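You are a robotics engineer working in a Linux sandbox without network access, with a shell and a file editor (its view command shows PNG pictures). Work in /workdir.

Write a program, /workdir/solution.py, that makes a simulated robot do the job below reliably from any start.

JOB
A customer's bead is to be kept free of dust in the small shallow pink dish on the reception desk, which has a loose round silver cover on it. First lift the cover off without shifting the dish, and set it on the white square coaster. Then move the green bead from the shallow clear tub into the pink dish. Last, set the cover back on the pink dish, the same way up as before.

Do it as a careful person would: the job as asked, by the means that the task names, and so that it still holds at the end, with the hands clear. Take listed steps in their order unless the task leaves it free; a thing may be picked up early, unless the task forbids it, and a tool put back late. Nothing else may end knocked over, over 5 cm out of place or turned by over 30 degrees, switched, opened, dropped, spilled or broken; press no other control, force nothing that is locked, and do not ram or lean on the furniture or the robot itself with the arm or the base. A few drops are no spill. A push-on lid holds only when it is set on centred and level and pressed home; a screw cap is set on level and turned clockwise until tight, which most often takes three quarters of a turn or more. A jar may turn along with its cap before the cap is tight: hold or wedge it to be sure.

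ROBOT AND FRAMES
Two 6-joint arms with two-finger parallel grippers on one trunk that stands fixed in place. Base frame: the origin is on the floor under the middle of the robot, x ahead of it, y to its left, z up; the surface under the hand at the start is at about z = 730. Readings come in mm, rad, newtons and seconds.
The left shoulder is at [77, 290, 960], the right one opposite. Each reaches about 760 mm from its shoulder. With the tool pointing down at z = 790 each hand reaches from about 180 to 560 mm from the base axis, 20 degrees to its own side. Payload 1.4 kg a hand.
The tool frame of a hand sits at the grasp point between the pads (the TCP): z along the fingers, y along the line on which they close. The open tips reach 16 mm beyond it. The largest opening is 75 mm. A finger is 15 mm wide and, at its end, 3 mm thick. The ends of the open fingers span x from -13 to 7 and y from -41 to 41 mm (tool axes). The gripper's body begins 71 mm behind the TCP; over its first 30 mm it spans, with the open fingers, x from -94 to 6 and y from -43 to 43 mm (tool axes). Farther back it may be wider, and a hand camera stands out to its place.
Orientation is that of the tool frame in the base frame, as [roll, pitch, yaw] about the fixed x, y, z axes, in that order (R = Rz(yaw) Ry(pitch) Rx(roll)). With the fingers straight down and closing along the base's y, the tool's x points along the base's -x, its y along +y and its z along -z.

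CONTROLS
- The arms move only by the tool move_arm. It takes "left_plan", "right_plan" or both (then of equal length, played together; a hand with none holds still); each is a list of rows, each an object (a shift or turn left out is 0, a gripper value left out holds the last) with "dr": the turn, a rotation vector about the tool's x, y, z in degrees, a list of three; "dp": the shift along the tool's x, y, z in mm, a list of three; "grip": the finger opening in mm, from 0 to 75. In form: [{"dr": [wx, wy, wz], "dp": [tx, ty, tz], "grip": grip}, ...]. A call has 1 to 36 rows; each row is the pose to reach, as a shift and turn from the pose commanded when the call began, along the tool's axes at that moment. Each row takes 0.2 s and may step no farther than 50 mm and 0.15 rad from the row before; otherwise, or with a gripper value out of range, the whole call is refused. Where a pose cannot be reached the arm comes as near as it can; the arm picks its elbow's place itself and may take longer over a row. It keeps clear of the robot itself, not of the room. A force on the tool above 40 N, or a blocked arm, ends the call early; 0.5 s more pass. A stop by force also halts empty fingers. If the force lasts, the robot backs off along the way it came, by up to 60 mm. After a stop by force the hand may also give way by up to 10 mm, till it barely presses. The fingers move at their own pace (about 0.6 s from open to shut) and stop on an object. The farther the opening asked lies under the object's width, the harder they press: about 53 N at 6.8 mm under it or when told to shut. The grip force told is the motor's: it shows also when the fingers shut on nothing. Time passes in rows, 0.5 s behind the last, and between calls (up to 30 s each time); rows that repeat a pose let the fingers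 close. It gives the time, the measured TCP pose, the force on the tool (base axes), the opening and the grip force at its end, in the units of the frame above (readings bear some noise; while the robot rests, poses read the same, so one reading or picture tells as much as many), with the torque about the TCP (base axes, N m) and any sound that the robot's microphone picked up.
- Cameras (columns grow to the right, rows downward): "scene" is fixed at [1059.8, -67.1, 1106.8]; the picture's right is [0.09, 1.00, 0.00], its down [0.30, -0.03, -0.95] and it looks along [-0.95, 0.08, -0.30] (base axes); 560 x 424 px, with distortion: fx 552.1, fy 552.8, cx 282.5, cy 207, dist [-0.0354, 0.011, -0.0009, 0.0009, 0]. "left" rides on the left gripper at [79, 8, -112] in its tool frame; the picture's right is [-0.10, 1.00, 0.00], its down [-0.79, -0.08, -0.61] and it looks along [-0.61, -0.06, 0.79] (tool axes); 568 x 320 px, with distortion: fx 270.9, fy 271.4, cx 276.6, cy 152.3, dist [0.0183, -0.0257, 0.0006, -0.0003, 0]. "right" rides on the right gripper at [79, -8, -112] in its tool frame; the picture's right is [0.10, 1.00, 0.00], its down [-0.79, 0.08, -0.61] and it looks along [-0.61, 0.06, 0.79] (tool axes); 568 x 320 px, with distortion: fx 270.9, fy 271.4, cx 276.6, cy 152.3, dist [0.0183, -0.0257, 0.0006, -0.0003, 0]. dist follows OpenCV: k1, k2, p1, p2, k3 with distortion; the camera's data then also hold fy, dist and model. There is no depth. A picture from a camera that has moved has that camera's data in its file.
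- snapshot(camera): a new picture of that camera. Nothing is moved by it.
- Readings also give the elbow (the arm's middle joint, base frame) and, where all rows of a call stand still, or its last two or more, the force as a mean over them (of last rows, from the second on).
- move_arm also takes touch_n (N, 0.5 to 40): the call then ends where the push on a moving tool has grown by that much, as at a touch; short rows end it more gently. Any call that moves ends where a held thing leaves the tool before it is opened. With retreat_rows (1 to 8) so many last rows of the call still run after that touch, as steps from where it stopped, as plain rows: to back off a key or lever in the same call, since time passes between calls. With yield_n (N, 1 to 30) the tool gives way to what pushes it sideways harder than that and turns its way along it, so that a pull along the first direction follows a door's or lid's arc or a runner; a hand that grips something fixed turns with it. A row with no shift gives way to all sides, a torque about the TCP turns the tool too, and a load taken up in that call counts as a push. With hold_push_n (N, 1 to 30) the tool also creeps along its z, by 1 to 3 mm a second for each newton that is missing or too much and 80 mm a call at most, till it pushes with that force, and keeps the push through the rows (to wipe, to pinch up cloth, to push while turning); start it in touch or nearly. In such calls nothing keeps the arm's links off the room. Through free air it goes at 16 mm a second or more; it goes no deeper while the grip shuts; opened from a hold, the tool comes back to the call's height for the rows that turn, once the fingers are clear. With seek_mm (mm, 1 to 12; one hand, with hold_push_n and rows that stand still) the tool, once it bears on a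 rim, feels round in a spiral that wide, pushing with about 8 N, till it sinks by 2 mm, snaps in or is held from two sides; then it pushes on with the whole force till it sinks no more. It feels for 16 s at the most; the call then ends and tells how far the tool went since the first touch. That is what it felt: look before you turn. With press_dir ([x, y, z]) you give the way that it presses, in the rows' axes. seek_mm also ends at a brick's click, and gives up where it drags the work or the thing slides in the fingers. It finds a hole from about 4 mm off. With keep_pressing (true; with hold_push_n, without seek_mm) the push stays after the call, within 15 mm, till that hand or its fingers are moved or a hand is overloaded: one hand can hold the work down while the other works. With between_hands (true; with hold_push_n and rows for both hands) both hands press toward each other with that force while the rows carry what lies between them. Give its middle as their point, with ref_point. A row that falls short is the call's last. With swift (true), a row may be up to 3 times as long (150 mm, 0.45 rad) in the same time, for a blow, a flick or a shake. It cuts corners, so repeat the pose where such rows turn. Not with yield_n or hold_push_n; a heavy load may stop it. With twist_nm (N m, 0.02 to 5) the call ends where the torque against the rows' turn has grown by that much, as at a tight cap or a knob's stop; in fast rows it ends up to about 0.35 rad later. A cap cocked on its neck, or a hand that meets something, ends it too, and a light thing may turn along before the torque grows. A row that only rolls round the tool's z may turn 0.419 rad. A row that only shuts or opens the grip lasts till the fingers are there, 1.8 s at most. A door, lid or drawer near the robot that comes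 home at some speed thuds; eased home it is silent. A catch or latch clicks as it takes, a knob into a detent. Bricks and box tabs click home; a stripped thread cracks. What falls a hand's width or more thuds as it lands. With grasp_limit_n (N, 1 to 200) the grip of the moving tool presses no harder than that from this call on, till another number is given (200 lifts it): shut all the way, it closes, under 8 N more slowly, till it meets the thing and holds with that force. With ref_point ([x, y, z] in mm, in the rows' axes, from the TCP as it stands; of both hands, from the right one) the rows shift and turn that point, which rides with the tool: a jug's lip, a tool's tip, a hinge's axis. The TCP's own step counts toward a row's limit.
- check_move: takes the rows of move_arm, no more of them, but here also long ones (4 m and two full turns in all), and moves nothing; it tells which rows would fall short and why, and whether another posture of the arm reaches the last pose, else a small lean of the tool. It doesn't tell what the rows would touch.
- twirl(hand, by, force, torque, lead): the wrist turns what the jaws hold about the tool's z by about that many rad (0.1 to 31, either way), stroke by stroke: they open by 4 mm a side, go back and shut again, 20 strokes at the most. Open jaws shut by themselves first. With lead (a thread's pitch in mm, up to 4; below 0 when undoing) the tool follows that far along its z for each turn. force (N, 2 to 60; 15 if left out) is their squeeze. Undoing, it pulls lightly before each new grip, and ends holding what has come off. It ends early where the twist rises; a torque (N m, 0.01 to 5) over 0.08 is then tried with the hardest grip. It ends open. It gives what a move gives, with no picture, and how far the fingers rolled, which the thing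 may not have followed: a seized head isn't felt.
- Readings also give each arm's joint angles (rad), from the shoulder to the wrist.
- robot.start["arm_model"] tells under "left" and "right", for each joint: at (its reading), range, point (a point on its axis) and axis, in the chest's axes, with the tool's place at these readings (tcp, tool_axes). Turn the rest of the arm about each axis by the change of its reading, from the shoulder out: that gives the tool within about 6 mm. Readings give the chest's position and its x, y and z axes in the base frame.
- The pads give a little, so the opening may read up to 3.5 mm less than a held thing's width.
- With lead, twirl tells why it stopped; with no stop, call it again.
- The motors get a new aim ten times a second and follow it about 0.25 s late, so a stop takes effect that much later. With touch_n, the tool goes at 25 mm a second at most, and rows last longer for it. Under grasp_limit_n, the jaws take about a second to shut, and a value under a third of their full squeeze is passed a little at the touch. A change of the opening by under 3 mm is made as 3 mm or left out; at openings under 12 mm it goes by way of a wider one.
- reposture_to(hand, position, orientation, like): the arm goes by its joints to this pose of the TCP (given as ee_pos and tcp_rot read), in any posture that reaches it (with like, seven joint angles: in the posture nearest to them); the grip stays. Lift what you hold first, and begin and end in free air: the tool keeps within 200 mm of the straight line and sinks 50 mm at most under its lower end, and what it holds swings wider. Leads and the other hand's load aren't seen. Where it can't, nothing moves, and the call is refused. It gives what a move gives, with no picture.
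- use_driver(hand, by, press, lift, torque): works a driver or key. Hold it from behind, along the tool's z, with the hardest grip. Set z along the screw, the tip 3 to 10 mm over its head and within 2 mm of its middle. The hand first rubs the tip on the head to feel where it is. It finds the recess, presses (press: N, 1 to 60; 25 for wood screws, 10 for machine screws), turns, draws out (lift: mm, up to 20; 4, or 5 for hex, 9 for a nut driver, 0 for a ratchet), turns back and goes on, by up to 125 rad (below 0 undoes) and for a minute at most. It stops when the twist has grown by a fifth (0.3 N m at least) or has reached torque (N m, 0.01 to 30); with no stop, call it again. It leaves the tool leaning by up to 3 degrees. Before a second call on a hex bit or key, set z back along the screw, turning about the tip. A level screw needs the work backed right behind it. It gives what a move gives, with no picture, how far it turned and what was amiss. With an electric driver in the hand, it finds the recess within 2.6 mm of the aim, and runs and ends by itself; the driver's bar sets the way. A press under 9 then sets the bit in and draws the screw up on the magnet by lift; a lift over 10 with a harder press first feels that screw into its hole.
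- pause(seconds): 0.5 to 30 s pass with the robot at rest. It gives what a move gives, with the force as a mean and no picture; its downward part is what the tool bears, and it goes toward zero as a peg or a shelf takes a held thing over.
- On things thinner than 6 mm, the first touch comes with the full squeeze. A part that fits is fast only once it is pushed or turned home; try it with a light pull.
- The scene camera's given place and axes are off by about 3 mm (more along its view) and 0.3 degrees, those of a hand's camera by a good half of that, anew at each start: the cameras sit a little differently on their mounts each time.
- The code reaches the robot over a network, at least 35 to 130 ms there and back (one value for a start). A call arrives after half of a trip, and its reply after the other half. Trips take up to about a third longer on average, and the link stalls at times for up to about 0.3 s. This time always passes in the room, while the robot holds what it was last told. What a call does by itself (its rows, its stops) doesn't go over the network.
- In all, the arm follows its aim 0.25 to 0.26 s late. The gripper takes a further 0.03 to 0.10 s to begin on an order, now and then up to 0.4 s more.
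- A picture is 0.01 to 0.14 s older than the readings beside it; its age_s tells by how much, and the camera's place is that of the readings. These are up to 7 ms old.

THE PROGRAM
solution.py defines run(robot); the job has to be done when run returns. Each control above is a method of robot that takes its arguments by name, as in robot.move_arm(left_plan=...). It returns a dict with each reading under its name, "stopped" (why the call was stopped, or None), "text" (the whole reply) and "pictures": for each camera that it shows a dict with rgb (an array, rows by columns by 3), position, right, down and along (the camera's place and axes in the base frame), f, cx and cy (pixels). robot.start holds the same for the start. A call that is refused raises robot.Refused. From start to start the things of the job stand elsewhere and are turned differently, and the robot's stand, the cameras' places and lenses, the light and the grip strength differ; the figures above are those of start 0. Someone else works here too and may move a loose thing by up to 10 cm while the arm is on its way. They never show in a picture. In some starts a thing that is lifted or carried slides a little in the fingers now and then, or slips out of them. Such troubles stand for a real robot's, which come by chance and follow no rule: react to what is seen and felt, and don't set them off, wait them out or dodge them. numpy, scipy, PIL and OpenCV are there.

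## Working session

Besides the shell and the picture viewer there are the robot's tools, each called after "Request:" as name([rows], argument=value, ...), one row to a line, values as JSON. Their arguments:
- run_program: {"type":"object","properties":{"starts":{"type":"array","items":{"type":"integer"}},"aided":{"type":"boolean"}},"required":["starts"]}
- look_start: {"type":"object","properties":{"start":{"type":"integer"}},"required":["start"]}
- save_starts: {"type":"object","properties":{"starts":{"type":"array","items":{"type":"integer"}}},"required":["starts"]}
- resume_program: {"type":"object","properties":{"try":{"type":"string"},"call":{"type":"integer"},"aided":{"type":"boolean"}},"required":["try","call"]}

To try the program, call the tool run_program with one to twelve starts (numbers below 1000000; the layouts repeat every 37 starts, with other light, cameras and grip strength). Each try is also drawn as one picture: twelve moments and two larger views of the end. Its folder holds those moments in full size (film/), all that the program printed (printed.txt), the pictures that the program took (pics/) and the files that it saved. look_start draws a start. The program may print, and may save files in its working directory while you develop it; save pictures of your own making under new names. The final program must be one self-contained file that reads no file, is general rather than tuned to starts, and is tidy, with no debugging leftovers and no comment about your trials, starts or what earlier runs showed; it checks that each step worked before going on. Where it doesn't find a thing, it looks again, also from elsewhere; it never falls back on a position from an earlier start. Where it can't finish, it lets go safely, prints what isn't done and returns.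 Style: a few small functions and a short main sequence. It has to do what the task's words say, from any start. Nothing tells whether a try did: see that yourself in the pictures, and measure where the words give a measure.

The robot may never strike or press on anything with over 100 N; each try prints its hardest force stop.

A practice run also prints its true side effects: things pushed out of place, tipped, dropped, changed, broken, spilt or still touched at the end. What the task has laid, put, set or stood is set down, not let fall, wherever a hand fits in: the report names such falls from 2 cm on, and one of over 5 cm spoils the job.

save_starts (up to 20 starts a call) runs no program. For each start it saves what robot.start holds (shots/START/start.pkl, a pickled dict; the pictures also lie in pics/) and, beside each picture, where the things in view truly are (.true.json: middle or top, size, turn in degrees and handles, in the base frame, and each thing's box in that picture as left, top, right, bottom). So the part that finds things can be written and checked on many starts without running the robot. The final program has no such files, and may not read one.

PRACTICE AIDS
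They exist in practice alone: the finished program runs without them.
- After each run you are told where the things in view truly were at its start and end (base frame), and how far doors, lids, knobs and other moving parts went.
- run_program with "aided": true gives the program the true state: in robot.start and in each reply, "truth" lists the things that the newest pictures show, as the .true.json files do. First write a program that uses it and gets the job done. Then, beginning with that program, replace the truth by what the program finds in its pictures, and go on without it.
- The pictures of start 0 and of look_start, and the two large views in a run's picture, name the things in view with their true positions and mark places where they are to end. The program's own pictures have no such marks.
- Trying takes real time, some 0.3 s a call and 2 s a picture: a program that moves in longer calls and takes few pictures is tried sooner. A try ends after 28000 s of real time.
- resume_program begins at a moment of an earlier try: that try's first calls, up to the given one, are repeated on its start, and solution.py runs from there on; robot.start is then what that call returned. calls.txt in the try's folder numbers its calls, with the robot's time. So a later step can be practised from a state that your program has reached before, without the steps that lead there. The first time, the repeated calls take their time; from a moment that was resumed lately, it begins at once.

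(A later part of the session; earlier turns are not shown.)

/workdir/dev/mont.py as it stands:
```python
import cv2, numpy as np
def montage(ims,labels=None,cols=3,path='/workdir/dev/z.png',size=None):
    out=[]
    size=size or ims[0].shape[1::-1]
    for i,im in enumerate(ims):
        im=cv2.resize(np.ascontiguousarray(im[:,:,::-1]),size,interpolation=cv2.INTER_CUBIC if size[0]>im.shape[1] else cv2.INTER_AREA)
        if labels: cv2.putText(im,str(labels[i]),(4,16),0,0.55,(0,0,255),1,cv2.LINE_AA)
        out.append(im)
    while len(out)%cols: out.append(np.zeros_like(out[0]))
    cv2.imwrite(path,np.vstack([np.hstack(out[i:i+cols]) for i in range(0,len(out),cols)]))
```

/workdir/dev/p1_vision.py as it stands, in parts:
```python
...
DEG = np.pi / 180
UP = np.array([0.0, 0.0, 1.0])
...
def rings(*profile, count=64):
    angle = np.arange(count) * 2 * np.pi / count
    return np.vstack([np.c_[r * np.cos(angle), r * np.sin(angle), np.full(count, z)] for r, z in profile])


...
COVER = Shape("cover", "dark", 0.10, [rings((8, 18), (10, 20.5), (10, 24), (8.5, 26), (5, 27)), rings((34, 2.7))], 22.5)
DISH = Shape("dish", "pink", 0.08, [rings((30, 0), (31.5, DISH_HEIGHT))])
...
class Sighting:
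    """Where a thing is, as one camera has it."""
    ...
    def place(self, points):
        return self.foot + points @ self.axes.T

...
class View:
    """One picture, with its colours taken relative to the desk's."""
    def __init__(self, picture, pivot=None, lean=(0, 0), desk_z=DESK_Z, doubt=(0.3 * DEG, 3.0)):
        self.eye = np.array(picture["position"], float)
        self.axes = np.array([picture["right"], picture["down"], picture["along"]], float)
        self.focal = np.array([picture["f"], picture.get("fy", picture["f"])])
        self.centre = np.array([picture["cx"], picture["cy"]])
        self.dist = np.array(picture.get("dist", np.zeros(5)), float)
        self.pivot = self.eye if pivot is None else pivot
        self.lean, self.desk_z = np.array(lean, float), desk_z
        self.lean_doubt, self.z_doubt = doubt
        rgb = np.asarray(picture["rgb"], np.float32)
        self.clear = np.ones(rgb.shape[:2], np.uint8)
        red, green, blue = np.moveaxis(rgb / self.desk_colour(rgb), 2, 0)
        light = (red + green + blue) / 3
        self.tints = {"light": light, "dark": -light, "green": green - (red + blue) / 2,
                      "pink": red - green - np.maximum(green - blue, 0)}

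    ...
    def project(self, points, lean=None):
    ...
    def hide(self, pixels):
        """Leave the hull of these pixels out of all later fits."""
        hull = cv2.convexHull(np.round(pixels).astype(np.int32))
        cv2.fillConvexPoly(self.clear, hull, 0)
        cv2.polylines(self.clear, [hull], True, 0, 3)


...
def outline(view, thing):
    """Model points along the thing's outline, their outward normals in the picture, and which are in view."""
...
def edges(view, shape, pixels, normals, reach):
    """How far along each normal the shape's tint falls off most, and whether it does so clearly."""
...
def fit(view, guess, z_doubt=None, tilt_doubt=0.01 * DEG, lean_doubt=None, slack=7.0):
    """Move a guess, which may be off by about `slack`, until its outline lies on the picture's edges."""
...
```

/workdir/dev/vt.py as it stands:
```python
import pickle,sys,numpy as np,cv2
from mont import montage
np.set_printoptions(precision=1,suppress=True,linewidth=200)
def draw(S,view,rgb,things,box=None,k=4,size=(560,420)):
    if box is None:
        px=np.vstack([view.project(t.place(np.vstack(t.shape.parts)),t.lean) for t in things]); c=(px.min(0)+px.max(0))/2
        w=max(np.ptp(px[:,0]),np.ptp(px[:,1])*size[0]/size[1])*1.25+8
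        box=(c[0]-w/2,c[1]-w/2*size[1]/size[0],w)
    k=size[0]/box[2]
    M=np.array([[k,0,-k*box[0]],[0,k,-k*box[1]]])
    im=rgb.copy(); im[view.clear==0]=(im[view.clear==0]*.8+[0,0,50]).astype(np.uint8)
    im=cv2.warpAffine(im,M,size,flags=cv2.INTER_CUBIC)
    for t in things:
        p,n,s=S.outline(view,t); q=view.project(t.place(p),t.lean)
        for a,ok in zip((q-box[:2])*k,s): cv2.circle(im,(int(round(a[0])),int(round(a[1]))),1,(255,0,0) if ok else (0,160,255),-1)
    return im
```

Request:
run_program(starts=[2,4,9,12,13,18,27,33,38,103], aided=true)

```text
start 2: the program crashed; ended at 151 s after 99 calls; force stops 0; side effects: sink drain plug is still touched; picture: runs/006_start2/film.png
truly, at the start (base frame, mm): plug middle [500.0, 40.0, 766.0], turned -90.0 degrees; blank coaster middle [378.0, 244.0, 732.0], turned 180.0 degrees; letter bead middle [540.0, -130.0, 742.0], turned -90.0 degrees; resin mould middle [500.0, 40.0, 741.0], turned -90.0 degrees; lidded tub middle [544.0, -134.0, 749.0], turned -90.0 degrees; price stand middle [570.0, -273.0, 880.0], turned -178.0 degrees; block frame middle [400.0, -437.0, 1120.0], turned -98.0 degrees
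truly, at the end (base frame, mm): plug middle [551.0, 20.0, 770.0], turned -90.0 degrees; blank coaster middle [378.0, 245.0, 732.0], turned 180.0 degrees; letter bead middle [551.0, 13.0, 742.0], turned -58.0 degrees; resin mould middle [552.0, 13.0, 741.0], turned -94.0 degrees; lidded tub middle [545.0, -133.0, 749.0], turned -90.0 degrees; mobile phone middle [736.0, -33.0, 734.0], turned 10.0 degrees; water bottle middle [709.0, -184.0, 864.0], turned -90.0 degrees; price stand middle [570.0, -273.0, 880.0], turned -178.0 degrees; calculator middle [809.0, 81.0, 738.0], turned 5.0 degrees; block frame middle [400.0, -437.0, 1120.0], turned -98.0 degrees; drink flask lid middle [762.0, 257.0, 878.0], turned -90.0 degrees; mobile phone middle [948.0, 83.0, 734.0], turned -5.0 degrees
truly, parts that move: craft case lid turns from 0 (shut) to 115 (open) degrees: -0 at the start, -0 to -0 on the way, -0 at the end
c1 open 19.8 19.8 true-pinch [ 2.5  2.1 -1.2] 1.0
p1 19.8 true-pinch [3.9 0.  2. ] 1.0
MOVED rdish dish [502.  43. 730. -90.   0.] [552.  13. 730. -94.   0.]
b open 15.2 15.2 true-pinch [ 1.   1.  -0.2] 0.0
pb 15.2 true-pinch [ 1.3  0.6 -1.9] 1.0
c2 open 19.8 19.8 true-pinch [ 1.5 -0.  -1.2] 0.0
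Traceback (most recent call last):
  File "solution.py", line 369, in run
    pick(L,'cover',22.5,tool_axes(head(L,T['cover']),th),'c2',22,50); put(L,'cover',22.5,'dish',22,th,'p2'); park(L)
                                                                      ~~~^^^^^^^^^^^^^^^^^^^^^^^^^^^^^^^^^^
  File "solution.py", line 351, in put
    settle(a,q+(max(z,22*(dst=='dish'))+8+h)*UP,A,4); snap(a,tag+'_hover',held=n)
    ~~~~~~^^^^^^^^^^^^^^^^^^^^^^^^^^^^^^^^^^^^^^^^^^
  File "solution.py", line 325, in settle
    if flat(d)<3 and abs(d[2])<1.5: a.nudge(p)
                                    ~~~~~~~^^^
  File "solution.py", line 300, in nudge
    return self.glide(*shifted(self.pose, jacobian @ np.linalg.solve(jacobian[:2], (point - self.pinch)[:2])))
           ~~~~~~~~~~^^^^^^^^^^^^^^^^^^^^^^^^^^^^^^^^^^^^^^^^^^^^^^^^^^^^^^^^^^^^^^^^^^^^^^^^^^^^^^^^^^^^^^^^^
  File "solution.py", line 292, in glide
    ran = self.send(poses + poses[-1:] * SETTLE_ROWS)
  File "solution.py", line 274, in send
    reply = self.robot.move_arm(**{self.side + "_plan": rows}, **options)
Refused: row 1 steps farther than a row can; nothing moved

start 4: the program ran to its end; ended at 178 s after 117 calls; force stops 0; side effects: none; picture: runs/006_start4/film.png
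truly, at the start (base frame, mm): plug middle [450.0, -10.0, 766.0], turned -90.0 degrees; blank coaster middle [344.0, 102.0, 732.0], turned -91.0 degrees; letter bead middle [490.0, -180.0, 742.0], turned -90.0 degrees; resin mould middle [450.0, -10.0, 741.0], turned -90.0 degrees; lidded tub middle [494.0, -184.0, 749.0], turned -90.0 degrees; price stand middle [520.0, -323.0, 880.0], turned -178.0 degrees; lid middle [659.0, -234.0, 993.0], turned -90.0 degrees; water bottle middle [659.0, -234.0, 864.0], turned -90.0 degrees; block frame middle [350.0, -487.0, 1120.0], turned -98.0 degrees; mobile phone middle [686.0, -83.0, 734.0], turned 10.0 degrees; drink flask lid middle [712.0, 207.0, 878.0], turned -90.0 degrees; craft case lid middle [498.0, 469.0, 791.0], turned to -0.0 degrees (shut 0.0, open 115.0)
truly, at the end (base frame, mm): plug middle [451.0, -10.0, 766.0], turned -91.0 degrees; blank coaster middle [344.0, 102.0, 732.0], turned -91.0 degrees; resin mould middle [451.0, -9.0, 741.0], turned -90.0 degrees; price stand middle [520.0, -323.0, 880.0], turned -178.0 degrees; lidded tub middle [504.0, -185.0, 749.0], turned -92.0 degrees; lid middle [659.0, -234.0, 993.0], turned -90.0 degrees; water bottle middle [659.0, -234.0, 864.0], turned -90.0 degrees; block frame middle [350.0, -487.0, 1120.0], turned -98.0 degrees; craft case lid middle [498.0, 469.0, 791.0], turned to -0.0 degrees (shut 0.0, open 115.0); craft case middle [498.0, 469.0, 755.0], turned -58.0 degrees; drink flask lid middle [712.0, 207.0, 878.0], turned -90.0 degrees; drink flask middle [712.0, 207.0, 793.0], turned -90.0 degrees; mobile phone middle [686.0, -83.0, 734.0], turned 10.0 degrees
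truly, parts that move: craft case lid turns from 0 (shut) to 115 (open) degrees: -0 at the start, -0 to -0 on the way, -0 at the end
c1 open 19.9 19.9 true-pinch [ 0.2 -1.   1.8] 1.0
p1 19.9 true-pinch [ 2.5 -0.5  3.7] 1.0
MOVED b_lift tub [ 494. -183.  730.  -90.    0.] [ 507. -191.  730.  -90.    0.]
b open 15.4 15.4 true-pinch [ 0.8 -6.9 -5.3] 3.0
MOVED pb_far tub [ 507. -191.  730.  -90.    0.] [ 504. -185.  730.  -92.    0.]
pb 15.2 true-pinch [  4.2 -10.5  -6.9] 4.0
c2 open 20.0 20.0 true-pinch [0.8 1.1 0.2] 1.0
p2 19.9 true-pinch [-2.   1.4 -2.5] 2.0

start 9: the program ran to its end; ended at 174 s after 116 calls; force stops 0; side effects: none; picture: runs/006_start9/film.png
truly, at the start (base frame, mm): plug middle [550.0, -10.0, 766.0], turned -90.0 degrees; blank coaster middle [565.0, 134.0, 732.0], turned 37.0 degrees; letter bead middle [590.0, -180.0, 742.0], turned -90.0 degrees; resin mould middle [550.0, -10.0, 741.0], turned -90.0 degrees; lidded tub middle [594.0, -184.0, 749.0], turned -90.0 degrees; price stand middle [620.0, -323.0, 880.0], turned -178.0 degrees; lid middle [759.0, -234.0, 993.0], turned -90.0 degrees; water bottle middle [759.0, -234.0, 864.0], turned -90.0 degrees
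truly, at the end (base frame, mm): plug middle [485.0, 22.0, 766.0], turned -93.0 degrees; blank coaster middle [566.0, 137.0, 732.0], turned 37.0 degrees; resin mould middle [484.0, 22.0, 741.0], turned -88.0 degrees; lidded tub middle [594.0, -180.0, 749.0], turned -91.0 degrees; price stand middle [620.0, -323.0, 880.0], turned -178.0 degrees; craft case lid middle [598.0, 469.0, 791.0], turned to -0.0 degrees (shut 0.0, open 115.0); craft case middle [598.0, 469.0, 755.0], turned -58.0 degrees; lid middle [759.0, -234.0, 993.0], turned -90.0 degrees; water bottle middle [759.0, -234.0, 864.0], turned -90.0 degrees
truly, parts that move: craft case lid turns from 0 (shut) to 115 (open) degrees: -0 at the start, -0 to -0 on the way, -0 at the end
c1 open 20.1 20.1 true-pinch [ 1.9  5.2 -3.6] 1.0
p1 20.1 true-pinch [ 2.1  4.1 -0.7] 0.0
MOVED rdish dish [552.  -7. 730. -88.   0.] [491.  20. 730. -87.   0.]
MOVED b_far dish [491.  20. 730. -87.   0.] [484.  23. 730. -88.   0.]
b open 15.3 15.3 true-pinch [3.4 1.3 2.8] 0.0
pb 15.3 true-pinch [0.7 7.3 2.7] 1.0
c2 open 20.1 20.1 true-pinch [ 1.1  3.5 -2.7] 1.0
p2 19.7 true-pinch [ 3.7  7.3 -3.4] 1.0

start 12: the program ran to its end; ended at 194 s after 129 calls; force stops 0; side effects: none; picture: runs/006_start12/film.png
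truly, at the start (base frame, mm): plug middle [500.0, -10.0, 766.0], turned -90.0 degrees; blank coaster middle [598.0, 156.0, 732.0], turned -39.0 degrees; letter bead middle [540.0, -180.0, 742.0], turned -90.0 degrees; resin mould middle [500.0, -10.0, 741.0], turned -90.0 degrees; lidded tub middle [544.0, -184.0, 749.0], turned -90.0 degrees; price stand middle [570.0, -323.0, 880.0], turned -178.0 degrees; block frame middle [400.0, -487.0, 1120.0], turned -98.0 degrees; lid middle [709.0, -234.0, 993.0], turned -90.0 degrees; water bottle middle [709.0, -234.0, 864.0], turned -90.0 degrees
truly, at the end (base frame, mm): plug middle [504.0, -9.0, 766.0], turned -90.0 degrees; blank coaster middle [598.0, 156.0, 732.0], turned -39.0 degrees; resin mould middle [501.0, -9.0, 741.0], turned -90.0 degrees; price stand middle [570.0, -323.0, 880.0], turned -178.0 degrees; lidded tub middle [544.0, -185.0, 749.0], turned -90.0 degrees; block frame middle [400.0, -487.0, 1120.0], turned -98.0 degrees; craft case lid middle [548.0, 469.0, 791.0], turned to -0.0 degrees (shut 0.0, open 115.0); lid middle [709.0, -234.0, 993.0], turned -90.0 degrees; water bottle middle [709.0, -234.0, 864.0], turned -90.0 degrees; craft case middle [548.0, 469.0, 755.0], turned -58.0 degrees; drink flask lid middle [762.0, 207.0, 878.0], turned -90.0 degrees
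truly, parts that move: craft case lid turns from 0 (shut) to 115 (open) degrees: -0 at the start, -0 to -0 on the way, -0 at the end
c1 open 19.9 19.9 true-pinch [-0.3  3.1 -2.3] 1.0
p1 19.9 true-pinch [-0.7  2.5 -0.5] 0.0
b open 15.4 15.4 true-pinch [-1.3 -5.7 -3.7] 1.0
pb 15.4 true-pinch [-0.6 -9.3 -4.5] 0.0
c2 open 19.9 19.9 true-pinch [0.2 1.5 2.6] 1.0
p2 19.9 true-pinch [0.2 1.6 0.4] 0.0

start 13: the program ran to its end; ended at 152 s after 101 calls; force stops 0; side effects: none; picture: runs/006_start13/film.png
truly, at the start (base frame, mm): plug middle [500.0, 40.0, 766.0], turned -90.0 degrees; blank coaster middle [415.0, 175.0, 732.0], turned -86.0 degrees; letter bead middle [540.0, -130.0, 742.0], turned -90.0 degrees; resin mould middle [500.0, 40.0, 741.0], turned -90.0 degrees; lidded tub middle [544.0, -134.0, 749.0], turned -90.0 degrees; price stand middle [570.0, -273.0, 880.0], turned -178.0 degrees; lid middle [709.0, -184.0, 993.0], turned -90.0 degrees; drink flask lid middle [762.0, 257.0, 878.0], turned -90.0 degrees; water bottle middle [709.0, -184.0, 864.0], turned -90.0 degrees; craft case lid middle [548.0, 519.0, 791.0], turned to -0.0 degrees (shut 0.0, open 115.0); drink flask middle [762.0, 257.0, 793.0], turned -90.0 degrees
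truly, at the end (base frame, mm): plug middle [502.0, 44.0, 766.0], turned -98.0 degrees; blank coaster middle [415.0, 175.0, 732.0], turned -86.0 degrees; resin mould middle [502.0, 44.0, 741.0], turned -91.0 degrees; price stand middle [570.0, -273.0, 880.0], turned -178.0 degrees; lidded tub middle [544.0, -129.0, 749.0], turned -90.0 degrees; lid middle [709.0, -184.0, 993.0], turned -90.0 degrees; water bottle middle [709.0, -184.0, 864.0], turned -90.0 degrees; craft case lid middle [548.0, 519.0, 791.0], turned to -0.0 degrees (shut 0.0, open 115.0); craft case middle [548.0, 519.0, 755.0], turned -58.0 degrees; drink flask lid middle [762.0, 257.0, 878.0], turned -90.0 degrees
truly, parts that move: craft case lid turns from 0 (shut) to 115 (open) degrees: -0 at the start, -0 to -0 on the way, -0 at the end
MOVED c1_lift dish [500.  40. 730. -90.   0.] [502.  44. 730. -91.   0.]
c1 open 19.2 19.2 true-pinch [2.6 5.1 0.4] 2.0
p1 19.2 true-pinch [3.4 3.7 1.4] 3.0
MOVED b_lift tub [ 544. -134.  730.  -90.    0.] [ 544. -129.  730.  -90.    0.]
b open 15.2 15.2 true-pinch [-3.8 -1.3 -2.7] 1.0
pb 15.2 true-pinch [-2.3 -6.9 -4.9] 0.0
c2 open 19.2 19.2 true-pinch [ 1.4  4.2 -0.5] 1.0
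p2 19.2 true-pinch [ 2.2  8.  -1.2] 1.0

start 18: the program ran to its end; ended at 55 s after 37 calls; force stops 0; side effects: sink drain plug tipped; picture: runs/006_start18/film.png
truly, at the start (base frame, mm): plug middle [450.0, -10.0, 766.0], turned -90.0 degrees; blank coaster middle [318.0, 105.0, 732.0], turned -156.0 degrees; letter bead middle [490.0, -180.0, 742.0], turned -90.0 degrees; resin mould middle [450.0, -10.0, 741.0], turned -90.0 degrees; lidded tub middle [494.0, -183.0, 749.0], turned -90.0 degrees; price stand middle [520.0, -323.0, 880.0], turned -178.0 degrees; block frame middle [350.0, -486.0, 1120.0], turned -98.0 degrees; drink flask lid middle [712.0, 208.0, 878.0], turned -90.0 degrees; drink flask middle [712.0, 208.0, 793.0], turned -90.0 degrees; craft case lid middle [498.0, 470.0, 791.0], turned to -0.0 degrees (shut 0.0, open 115.0)
truly, at the end (base frame, mm): plug middle [413.0, 6.0, 763.0], turned -100.0 degrees; blank coaster middle [318.0, 105.0, 732.0], turned -156.0 degrees; letter bead middle [490.0, -180.0, 742.0], turned -90.0 degrees; resin mould middle [448.0, -13.0, 741.0], turned -90.0 degrees; price stand middle [520.0, -323.0, 880.0], turned -178.0 degrees; lidded tub middle [494.0, -183.0, 749.0], turned -90.0 degrees; water bottle middle [659.0, -234.0, 864.0], turned -90.0 degrees; block frame middle [350.0, -486.0, 1120.0], turned -98.0 degrees; craft case lid middle [498.0, 470.0, 791.0], turned to -0.0 degrees (shut 0.0, open 115.0); craft case middle [498.0, 470.0, 755.0], turned -58.0 degrees; drink flask lid middle [712.0, 208.0, 878.0], turned -90.0 degrees; mobile phone middle [686.0, -83.0, 734.0], turned 10.0 degrees
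truly, parts that move: craft case lid turns from 0 (shut) to 115 (open) degrees: -0 at the start, -0 to -0 on the way, -0 at the end
c1 open 20.0 20.0 true-pinch [-6.5 -5.9 -1. ] 2.0
p1 0.0 true-pinch [ 94.  -99.1 -17.9] 43.0
lost

start 27: the program ran to its end; ended at 185 s after 123 calls; force stops 0; side effects: none; picture: runs/006_start27/film.png
truly, at the start (base frame, mm): plug middle [450.0, -60.0, 766.0], turned -90.0 degrees; blank coaster middle [552.0, -16.0, 732.0], turned 171.0 degrees; letter bead middle [490.0, -230.0, 742.0], turned -90.0 degrees; resin mould middle [450.0, -60.0, 741.0], turned -90.0 degrees; lidded tub middle [494.0, -234.0, 749.0], turned -90.0 degrees; price stand middle [520.0, -373.0, 880.0], turned -178.0 degrees; lid middle [659.0, -284.0, 993.0], turned -90.0 degrees; craft case lid middle [498.0, 419.0, 791.0], turned to -0.0 degrees (shut 0.0, open 115.0); block frame middle [350.0, -537.0, 1120.0], turned -98.0 degrees; drink flask lid middle [712.0, 157.0, 878.0], turned -90.0 degrees; water bottle middle [659.0, -284.0, 864.0], turned -90.0 degrees; craft case middle [498.0, 419.0, 755.0], turned -58.0 degrees; drink flask middle [712.0, 157.0, 793.0], turned -90.0 degrees
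truly, at the end (base frame, mm): plug middle [454.0, -63.0, 766.0], turned -87.0 degrees; blank coaster middle [553.0, -15.0, 732.0], turned 171.0 degrees; resin mould middle [451.0, -59.0, 741.0], turned -89.0 degrees; lidded tub middle [496.0, -245.0, 749.0], turned -89.0 degrees; price stand middle [520.0, -373.0, 880.0], turned -178.0 degrees; craft case lid middle [498.0, 419.0, 791.0], turned to -0.0 degrees (shut 0.0, open 115.0); craft case middle [498.0, 419.0, 755.0], turned -58.0 degrees; lid middle [659.0, -284.0, 993.0], turned -90.0 degrees; water bottle middle [659.0, -284.0, 864.0], turned -90.0 degrees; block frame middle [350.0, -537.0, 1120.0], turned -98.0 degrees; drink flask lid middle [712.0, 157.0, 878.0], turned -90.0 degrees; drink flask middle [712.0, 157.0, 793.0], turned -90.0 degrees; mobile phone middle [686.0, -133.0, 734.0], turned 10.0 degrees
truly, parts that move: craft case lid turns from 0 (shut) to 115 (open) degrees: -0 at the start, -0 to -0 on the way, -0 at the end
c1 open 19.7 19.7 true-pinch [ 3.7  6.1 -0.3] 1.0
p1 19.7 true-pinch [ 1.6  3.6 -0.1] 1.0
MOVED b_lift tub [ 494. -234.  730.  -90.    0.] [ 496. -245.  730.  -89.    0.]
b open 15.3 15.3 true-pinch [-0.3 -1.4 -2.5] 1.0
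pb 15.3 true-pinch [ 1.6 -6.6 -2.8] 2.0
c2 open 19.7 19.7 true-pinch [1.9 4.6 0.2] 1.0
p2 19.7 true-pinch [3.4 6.  1. ] 1.0

start 33: the program ran to its end; ended at 155 s after 106 calls; force stops 0; side effects: none; picture: runs/006_start33/film.png
truly, at the start (base frame, mm): plug middle [450.0, -10.0, 766.0], turned -90.0 degrees; blank coaster middle [362.0, 138.0, 732.0], turned 92.0 degrees; letter bead middle [490.0, -180.0, 742.0], turned -90.0 degrees; resin mould middle [450.0, -10.0, 741.0], turned -90.0 degrees; lidded tub middle [494.0, -184.0, 749.0], turned -90.0 degrees; price stand middle [520.0, -323.0, 880.0], turned -178.0 degrees; drink flask lid middle [712.0, 207.0, 878.0], turned -90.0 degrees; craft case lid middle [498.0, 469.0, 791.0], turned to -0.0 degrees (shut 0.0, open 115.0); lid middle [659.0, -234.0, 993.0], turned -90.0 degrees; drink flask middle [712.0, 207.0, 793.0], turned -90.0 degrees; block frame middle [350.0, -487.0, 1120.0], turned -98.0 degrees; water bottle middle [659.0, -234.0, 864.0], turned -90.0 degrees; craft case middle [498.0, 469.0, 755.0], turned -58.0 degrees; mobile phone middle [686.0, -83.0, 734.0], turned 10.0 degrees
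truly, at the end (base frame, mm): plug middle [451.0, -10.0, 766.0], turned -90.0 degrees; blank coaster middle [363.0, 139.0, 732.0], turned 92.0 degrees; resin mould middle [451.0, -9.0, 741.0], turned -90.0 degrees; price stand middle [520.0, -323.0, 880.0], turned -178.0 degrees; lidded tub middle [494.0, -183.0, 749.0], turned -90.0 degrees; lid middle [659.0, -234.0, 993.0], turned -90.0 degrees; water bottle middle [659.0, -234.0, 864.0], turned -90.0 degrees; block frame middle [350.0, -487.0, 1120.0], turned -98.0 degrees; craft case lid middle [498.0, 469.0, 791.0], turned to -0.0 degrees (shut 0.0, open 115.0); craft case middle [498.0, 469.0, 755.0], turned -58.0 degrees; drink flask lid middle [712.0, 207.0, 878.0], turned -90.0 degrees; drink flask middle [712.0, 207.0, 793.0], turned -90.0 degrees; mobile phone middle [686.0, -83.0, 734.0], turned 10.0 degrees
truly, parts that move: craft case lid turns from 0 (shut) to 115 (open) degrees: -0 at the start, -0 to -0 on the way, -0 at the end
c1 open 19.9 19.9 true-pinch [-0.8 -0.2  0.2] 1.0
p1 19.9 true-pinch [0.5 1.5 2.5] 1.0
b open 15.4 15.4 true-pinch [ 1.4 -0.  -1. ] 4.0
pb 15.1 true-pinch [ 0.2  1.9 -1.5] 3.0
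c2 open 19.9 19.9 true-pinch [-1.4  0.8 -1.1] 1.0
p2 19.9 true-pinch [-0.5  3.2 -2.6] 0.0

start 38: the program ran to its end; ended at 165 s after 110 calls; force stops 0; side effects: none; picture: runs/006_start38/film.png
truly, at the start (base frame, mm): plug middle [500.0, -10.0, 766.0], turned -90.0 degrees; blank coaster middle [477.0, 164.0, 732.0], turned 5.0 degrees; letter bead middle [540.0, -180.0, 742.0], turned -90.0 degrees; resin mould middle [500.0, -10.0, 741.0], turned -90.0 degrees; price stand middle [570.0, -323.0, 880.0], turned -178.0 degrees; lidded tub middle [544.0, -184.0, 749.0], turned -90.0 degrees; lid middle [709.0, -234.0, 993.0], turned -90.0 degrees; water bottle middle [709.0, -234.0, 864.0], turned -90.0 degrees; craft case lid middle [548.0, 469.0, 791.0], turned to -0.0 degrees (shut 0.0, open 115.0); drink flask lid middle [762.0, 207.0, 878.0], turned -90.0 degrees; craft case middle [548.0, 469.0, 755.0], turned -58.0 degrees; drink flask middle [762.0, 207.0, 793.0], turned -90.0 degrees
truly, at the end (base frame, mm): plug middle [500.0, -9.0, 766.0], turned -89.0 degrees; blank coaster middle [477.0, 164.0, 732.0], turned 5.0 degrees; resin mould middle [500.0, -10.0, 741.0], turned -90.0 degrees; price stand middle [570.0, -323.0, 880.0], turned -178.0 degrees; lidded tub middle [553.0, -194.0, 749.0], turned -90.0 degrees; craft case lid middle [548.0, 469.0, 791.0], turned to -0.0 degrees (shut 0.0, open 115.0); lid middle [709.0, -234.0, 993.0], turned -90.0 degrees; water bottle middle [709.0, -234.0, 864.0], turned -90.0 degrees; craft case middle [548.0, 469.0, 755.0], turned -58.0 degrees; drink flask lid middle [762.0, 207.0, 878.0], turned -90.0 degrees
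truly, parts that move: craft case lid turns from 0 (shut) to 115 (open) degrees: -0 at the start, -0 to -0 on the way, -0 at the end
c1 open 19.9 19.9 true-pinch [-1.2  1.5 -3. ] 1.0
p1 19.9 true-pinch [-0.4  0.9  0.3] 0.0
MOVED b_lift tub [ 544. -183.  730.  -90.    0.] [ 553. -194.  730.  -90.    0.]
b open 15.4 15.4 true-pinch [-1.4 -2.8 -4.3] 3.0
pb 15.3 true-pinch [ 1.3 -7.2 -5.1] 2.0
c2 open 19.9 19.9 true-pinch [ 0.2  0.3 -0.6] 0.0
p2 19.9 true-pinch [ 1.   1.4 -2.1] 1.0

start 103: the program ran to its end; ended at 176 s after 115 calls; force stops 0; side effects: none; picture: runs/006_start103/film.png
truly, at the start (base frame, mm): plug middle [450.0, -10.0, 766.0], turned -90.0 degrees; blank coaster middle [356.0, 178.0, 732.0], turned -112.0 degrees; letter bead middle [490.0, -180.0, 742.0], turned -90.0 degrees; resin mould middle [450.0, -10.0, 741.0], turned -90.0 degrees; lidded tub middle [494.0, -184.0, 749.0], turned -90.0 degrees; price stand middle [520.0, -323.0, 880.0], turned -178.0 degrees; lid middle [659.0, -234.0, 993.0], turned -90.0 degrees; water bottle middle [659.0, -234.0, 864.0], turned -90.0 degrees; mobile phone middle [686.0, -83.0, 734.0], turned 10.0 degrees
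truly, at the end (base frame, mm): plug middle [504.0, -39.0, 766.0], turned -90.0 degrees; blank coaster middle [356.0, 179.0, 732.0], turned -112.0 degrees; resin mould middle [504.0, -41.0, 741.0], turned -92.0 degrees; price stand middle [520.0, -323.0, 880.0], turned -178.0 degrees; lidded tub middle [495.0, -173.0, 749.0], turned -92.0 degrees; lid middle [659.0, -234.0, 993.0], turned -90.0 degrees; water bottle middle [659.0, -234.0, 864.0], turned -90.0 degrees; craft case lid middle [498.0, 469.0, 791.0], turned to -0.0 degrees (shut 0.0, open 115.0); craft case middle [498.0, 469.0, 755.0], turned -58.0 degrees; drink flask lid middle [712.0, 207.0, 878.0], turned -90.0 degrees; drink flask middle [712.0, 207.0, 793.0], turned -90.0 degrees; mobile phone middle [686.0, -83.0, 734.0], turned 10.0 degrees
truly, parts that move: craft case lid turns from 0 (shut) to 115 (open) degrees: -0 at the start, -0 to -0 on the way, -0 at the end
c1 open 19.9 19.9 true-pinch [ 0.9 -0.3  3.1] 0.0
p1 19.9 true-pinch [ 2.4 -0.6  6.1] 1.0
MOVED rdish dish [451.  -8. 730. -90.   0.] [503. -40. 730. -92.   0.]
MOVED b_lift tub [ 494. -183.  730.  -90.    0.] [ 495. -173.  730.  -92.    0.]
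b open 15.4 15.4 true-pinch [-1.5 -3.  -3. ] 1.0
pb 15.4 true-pinch [-0.2 -8.6 -4. ] 1.0
c2 open 19.9 19.9 true-pinch [1.3 0.1 2.3] 0.0
p2 19.9 true-pinch [ 1.2  0.5 -0.4] 0.0
```

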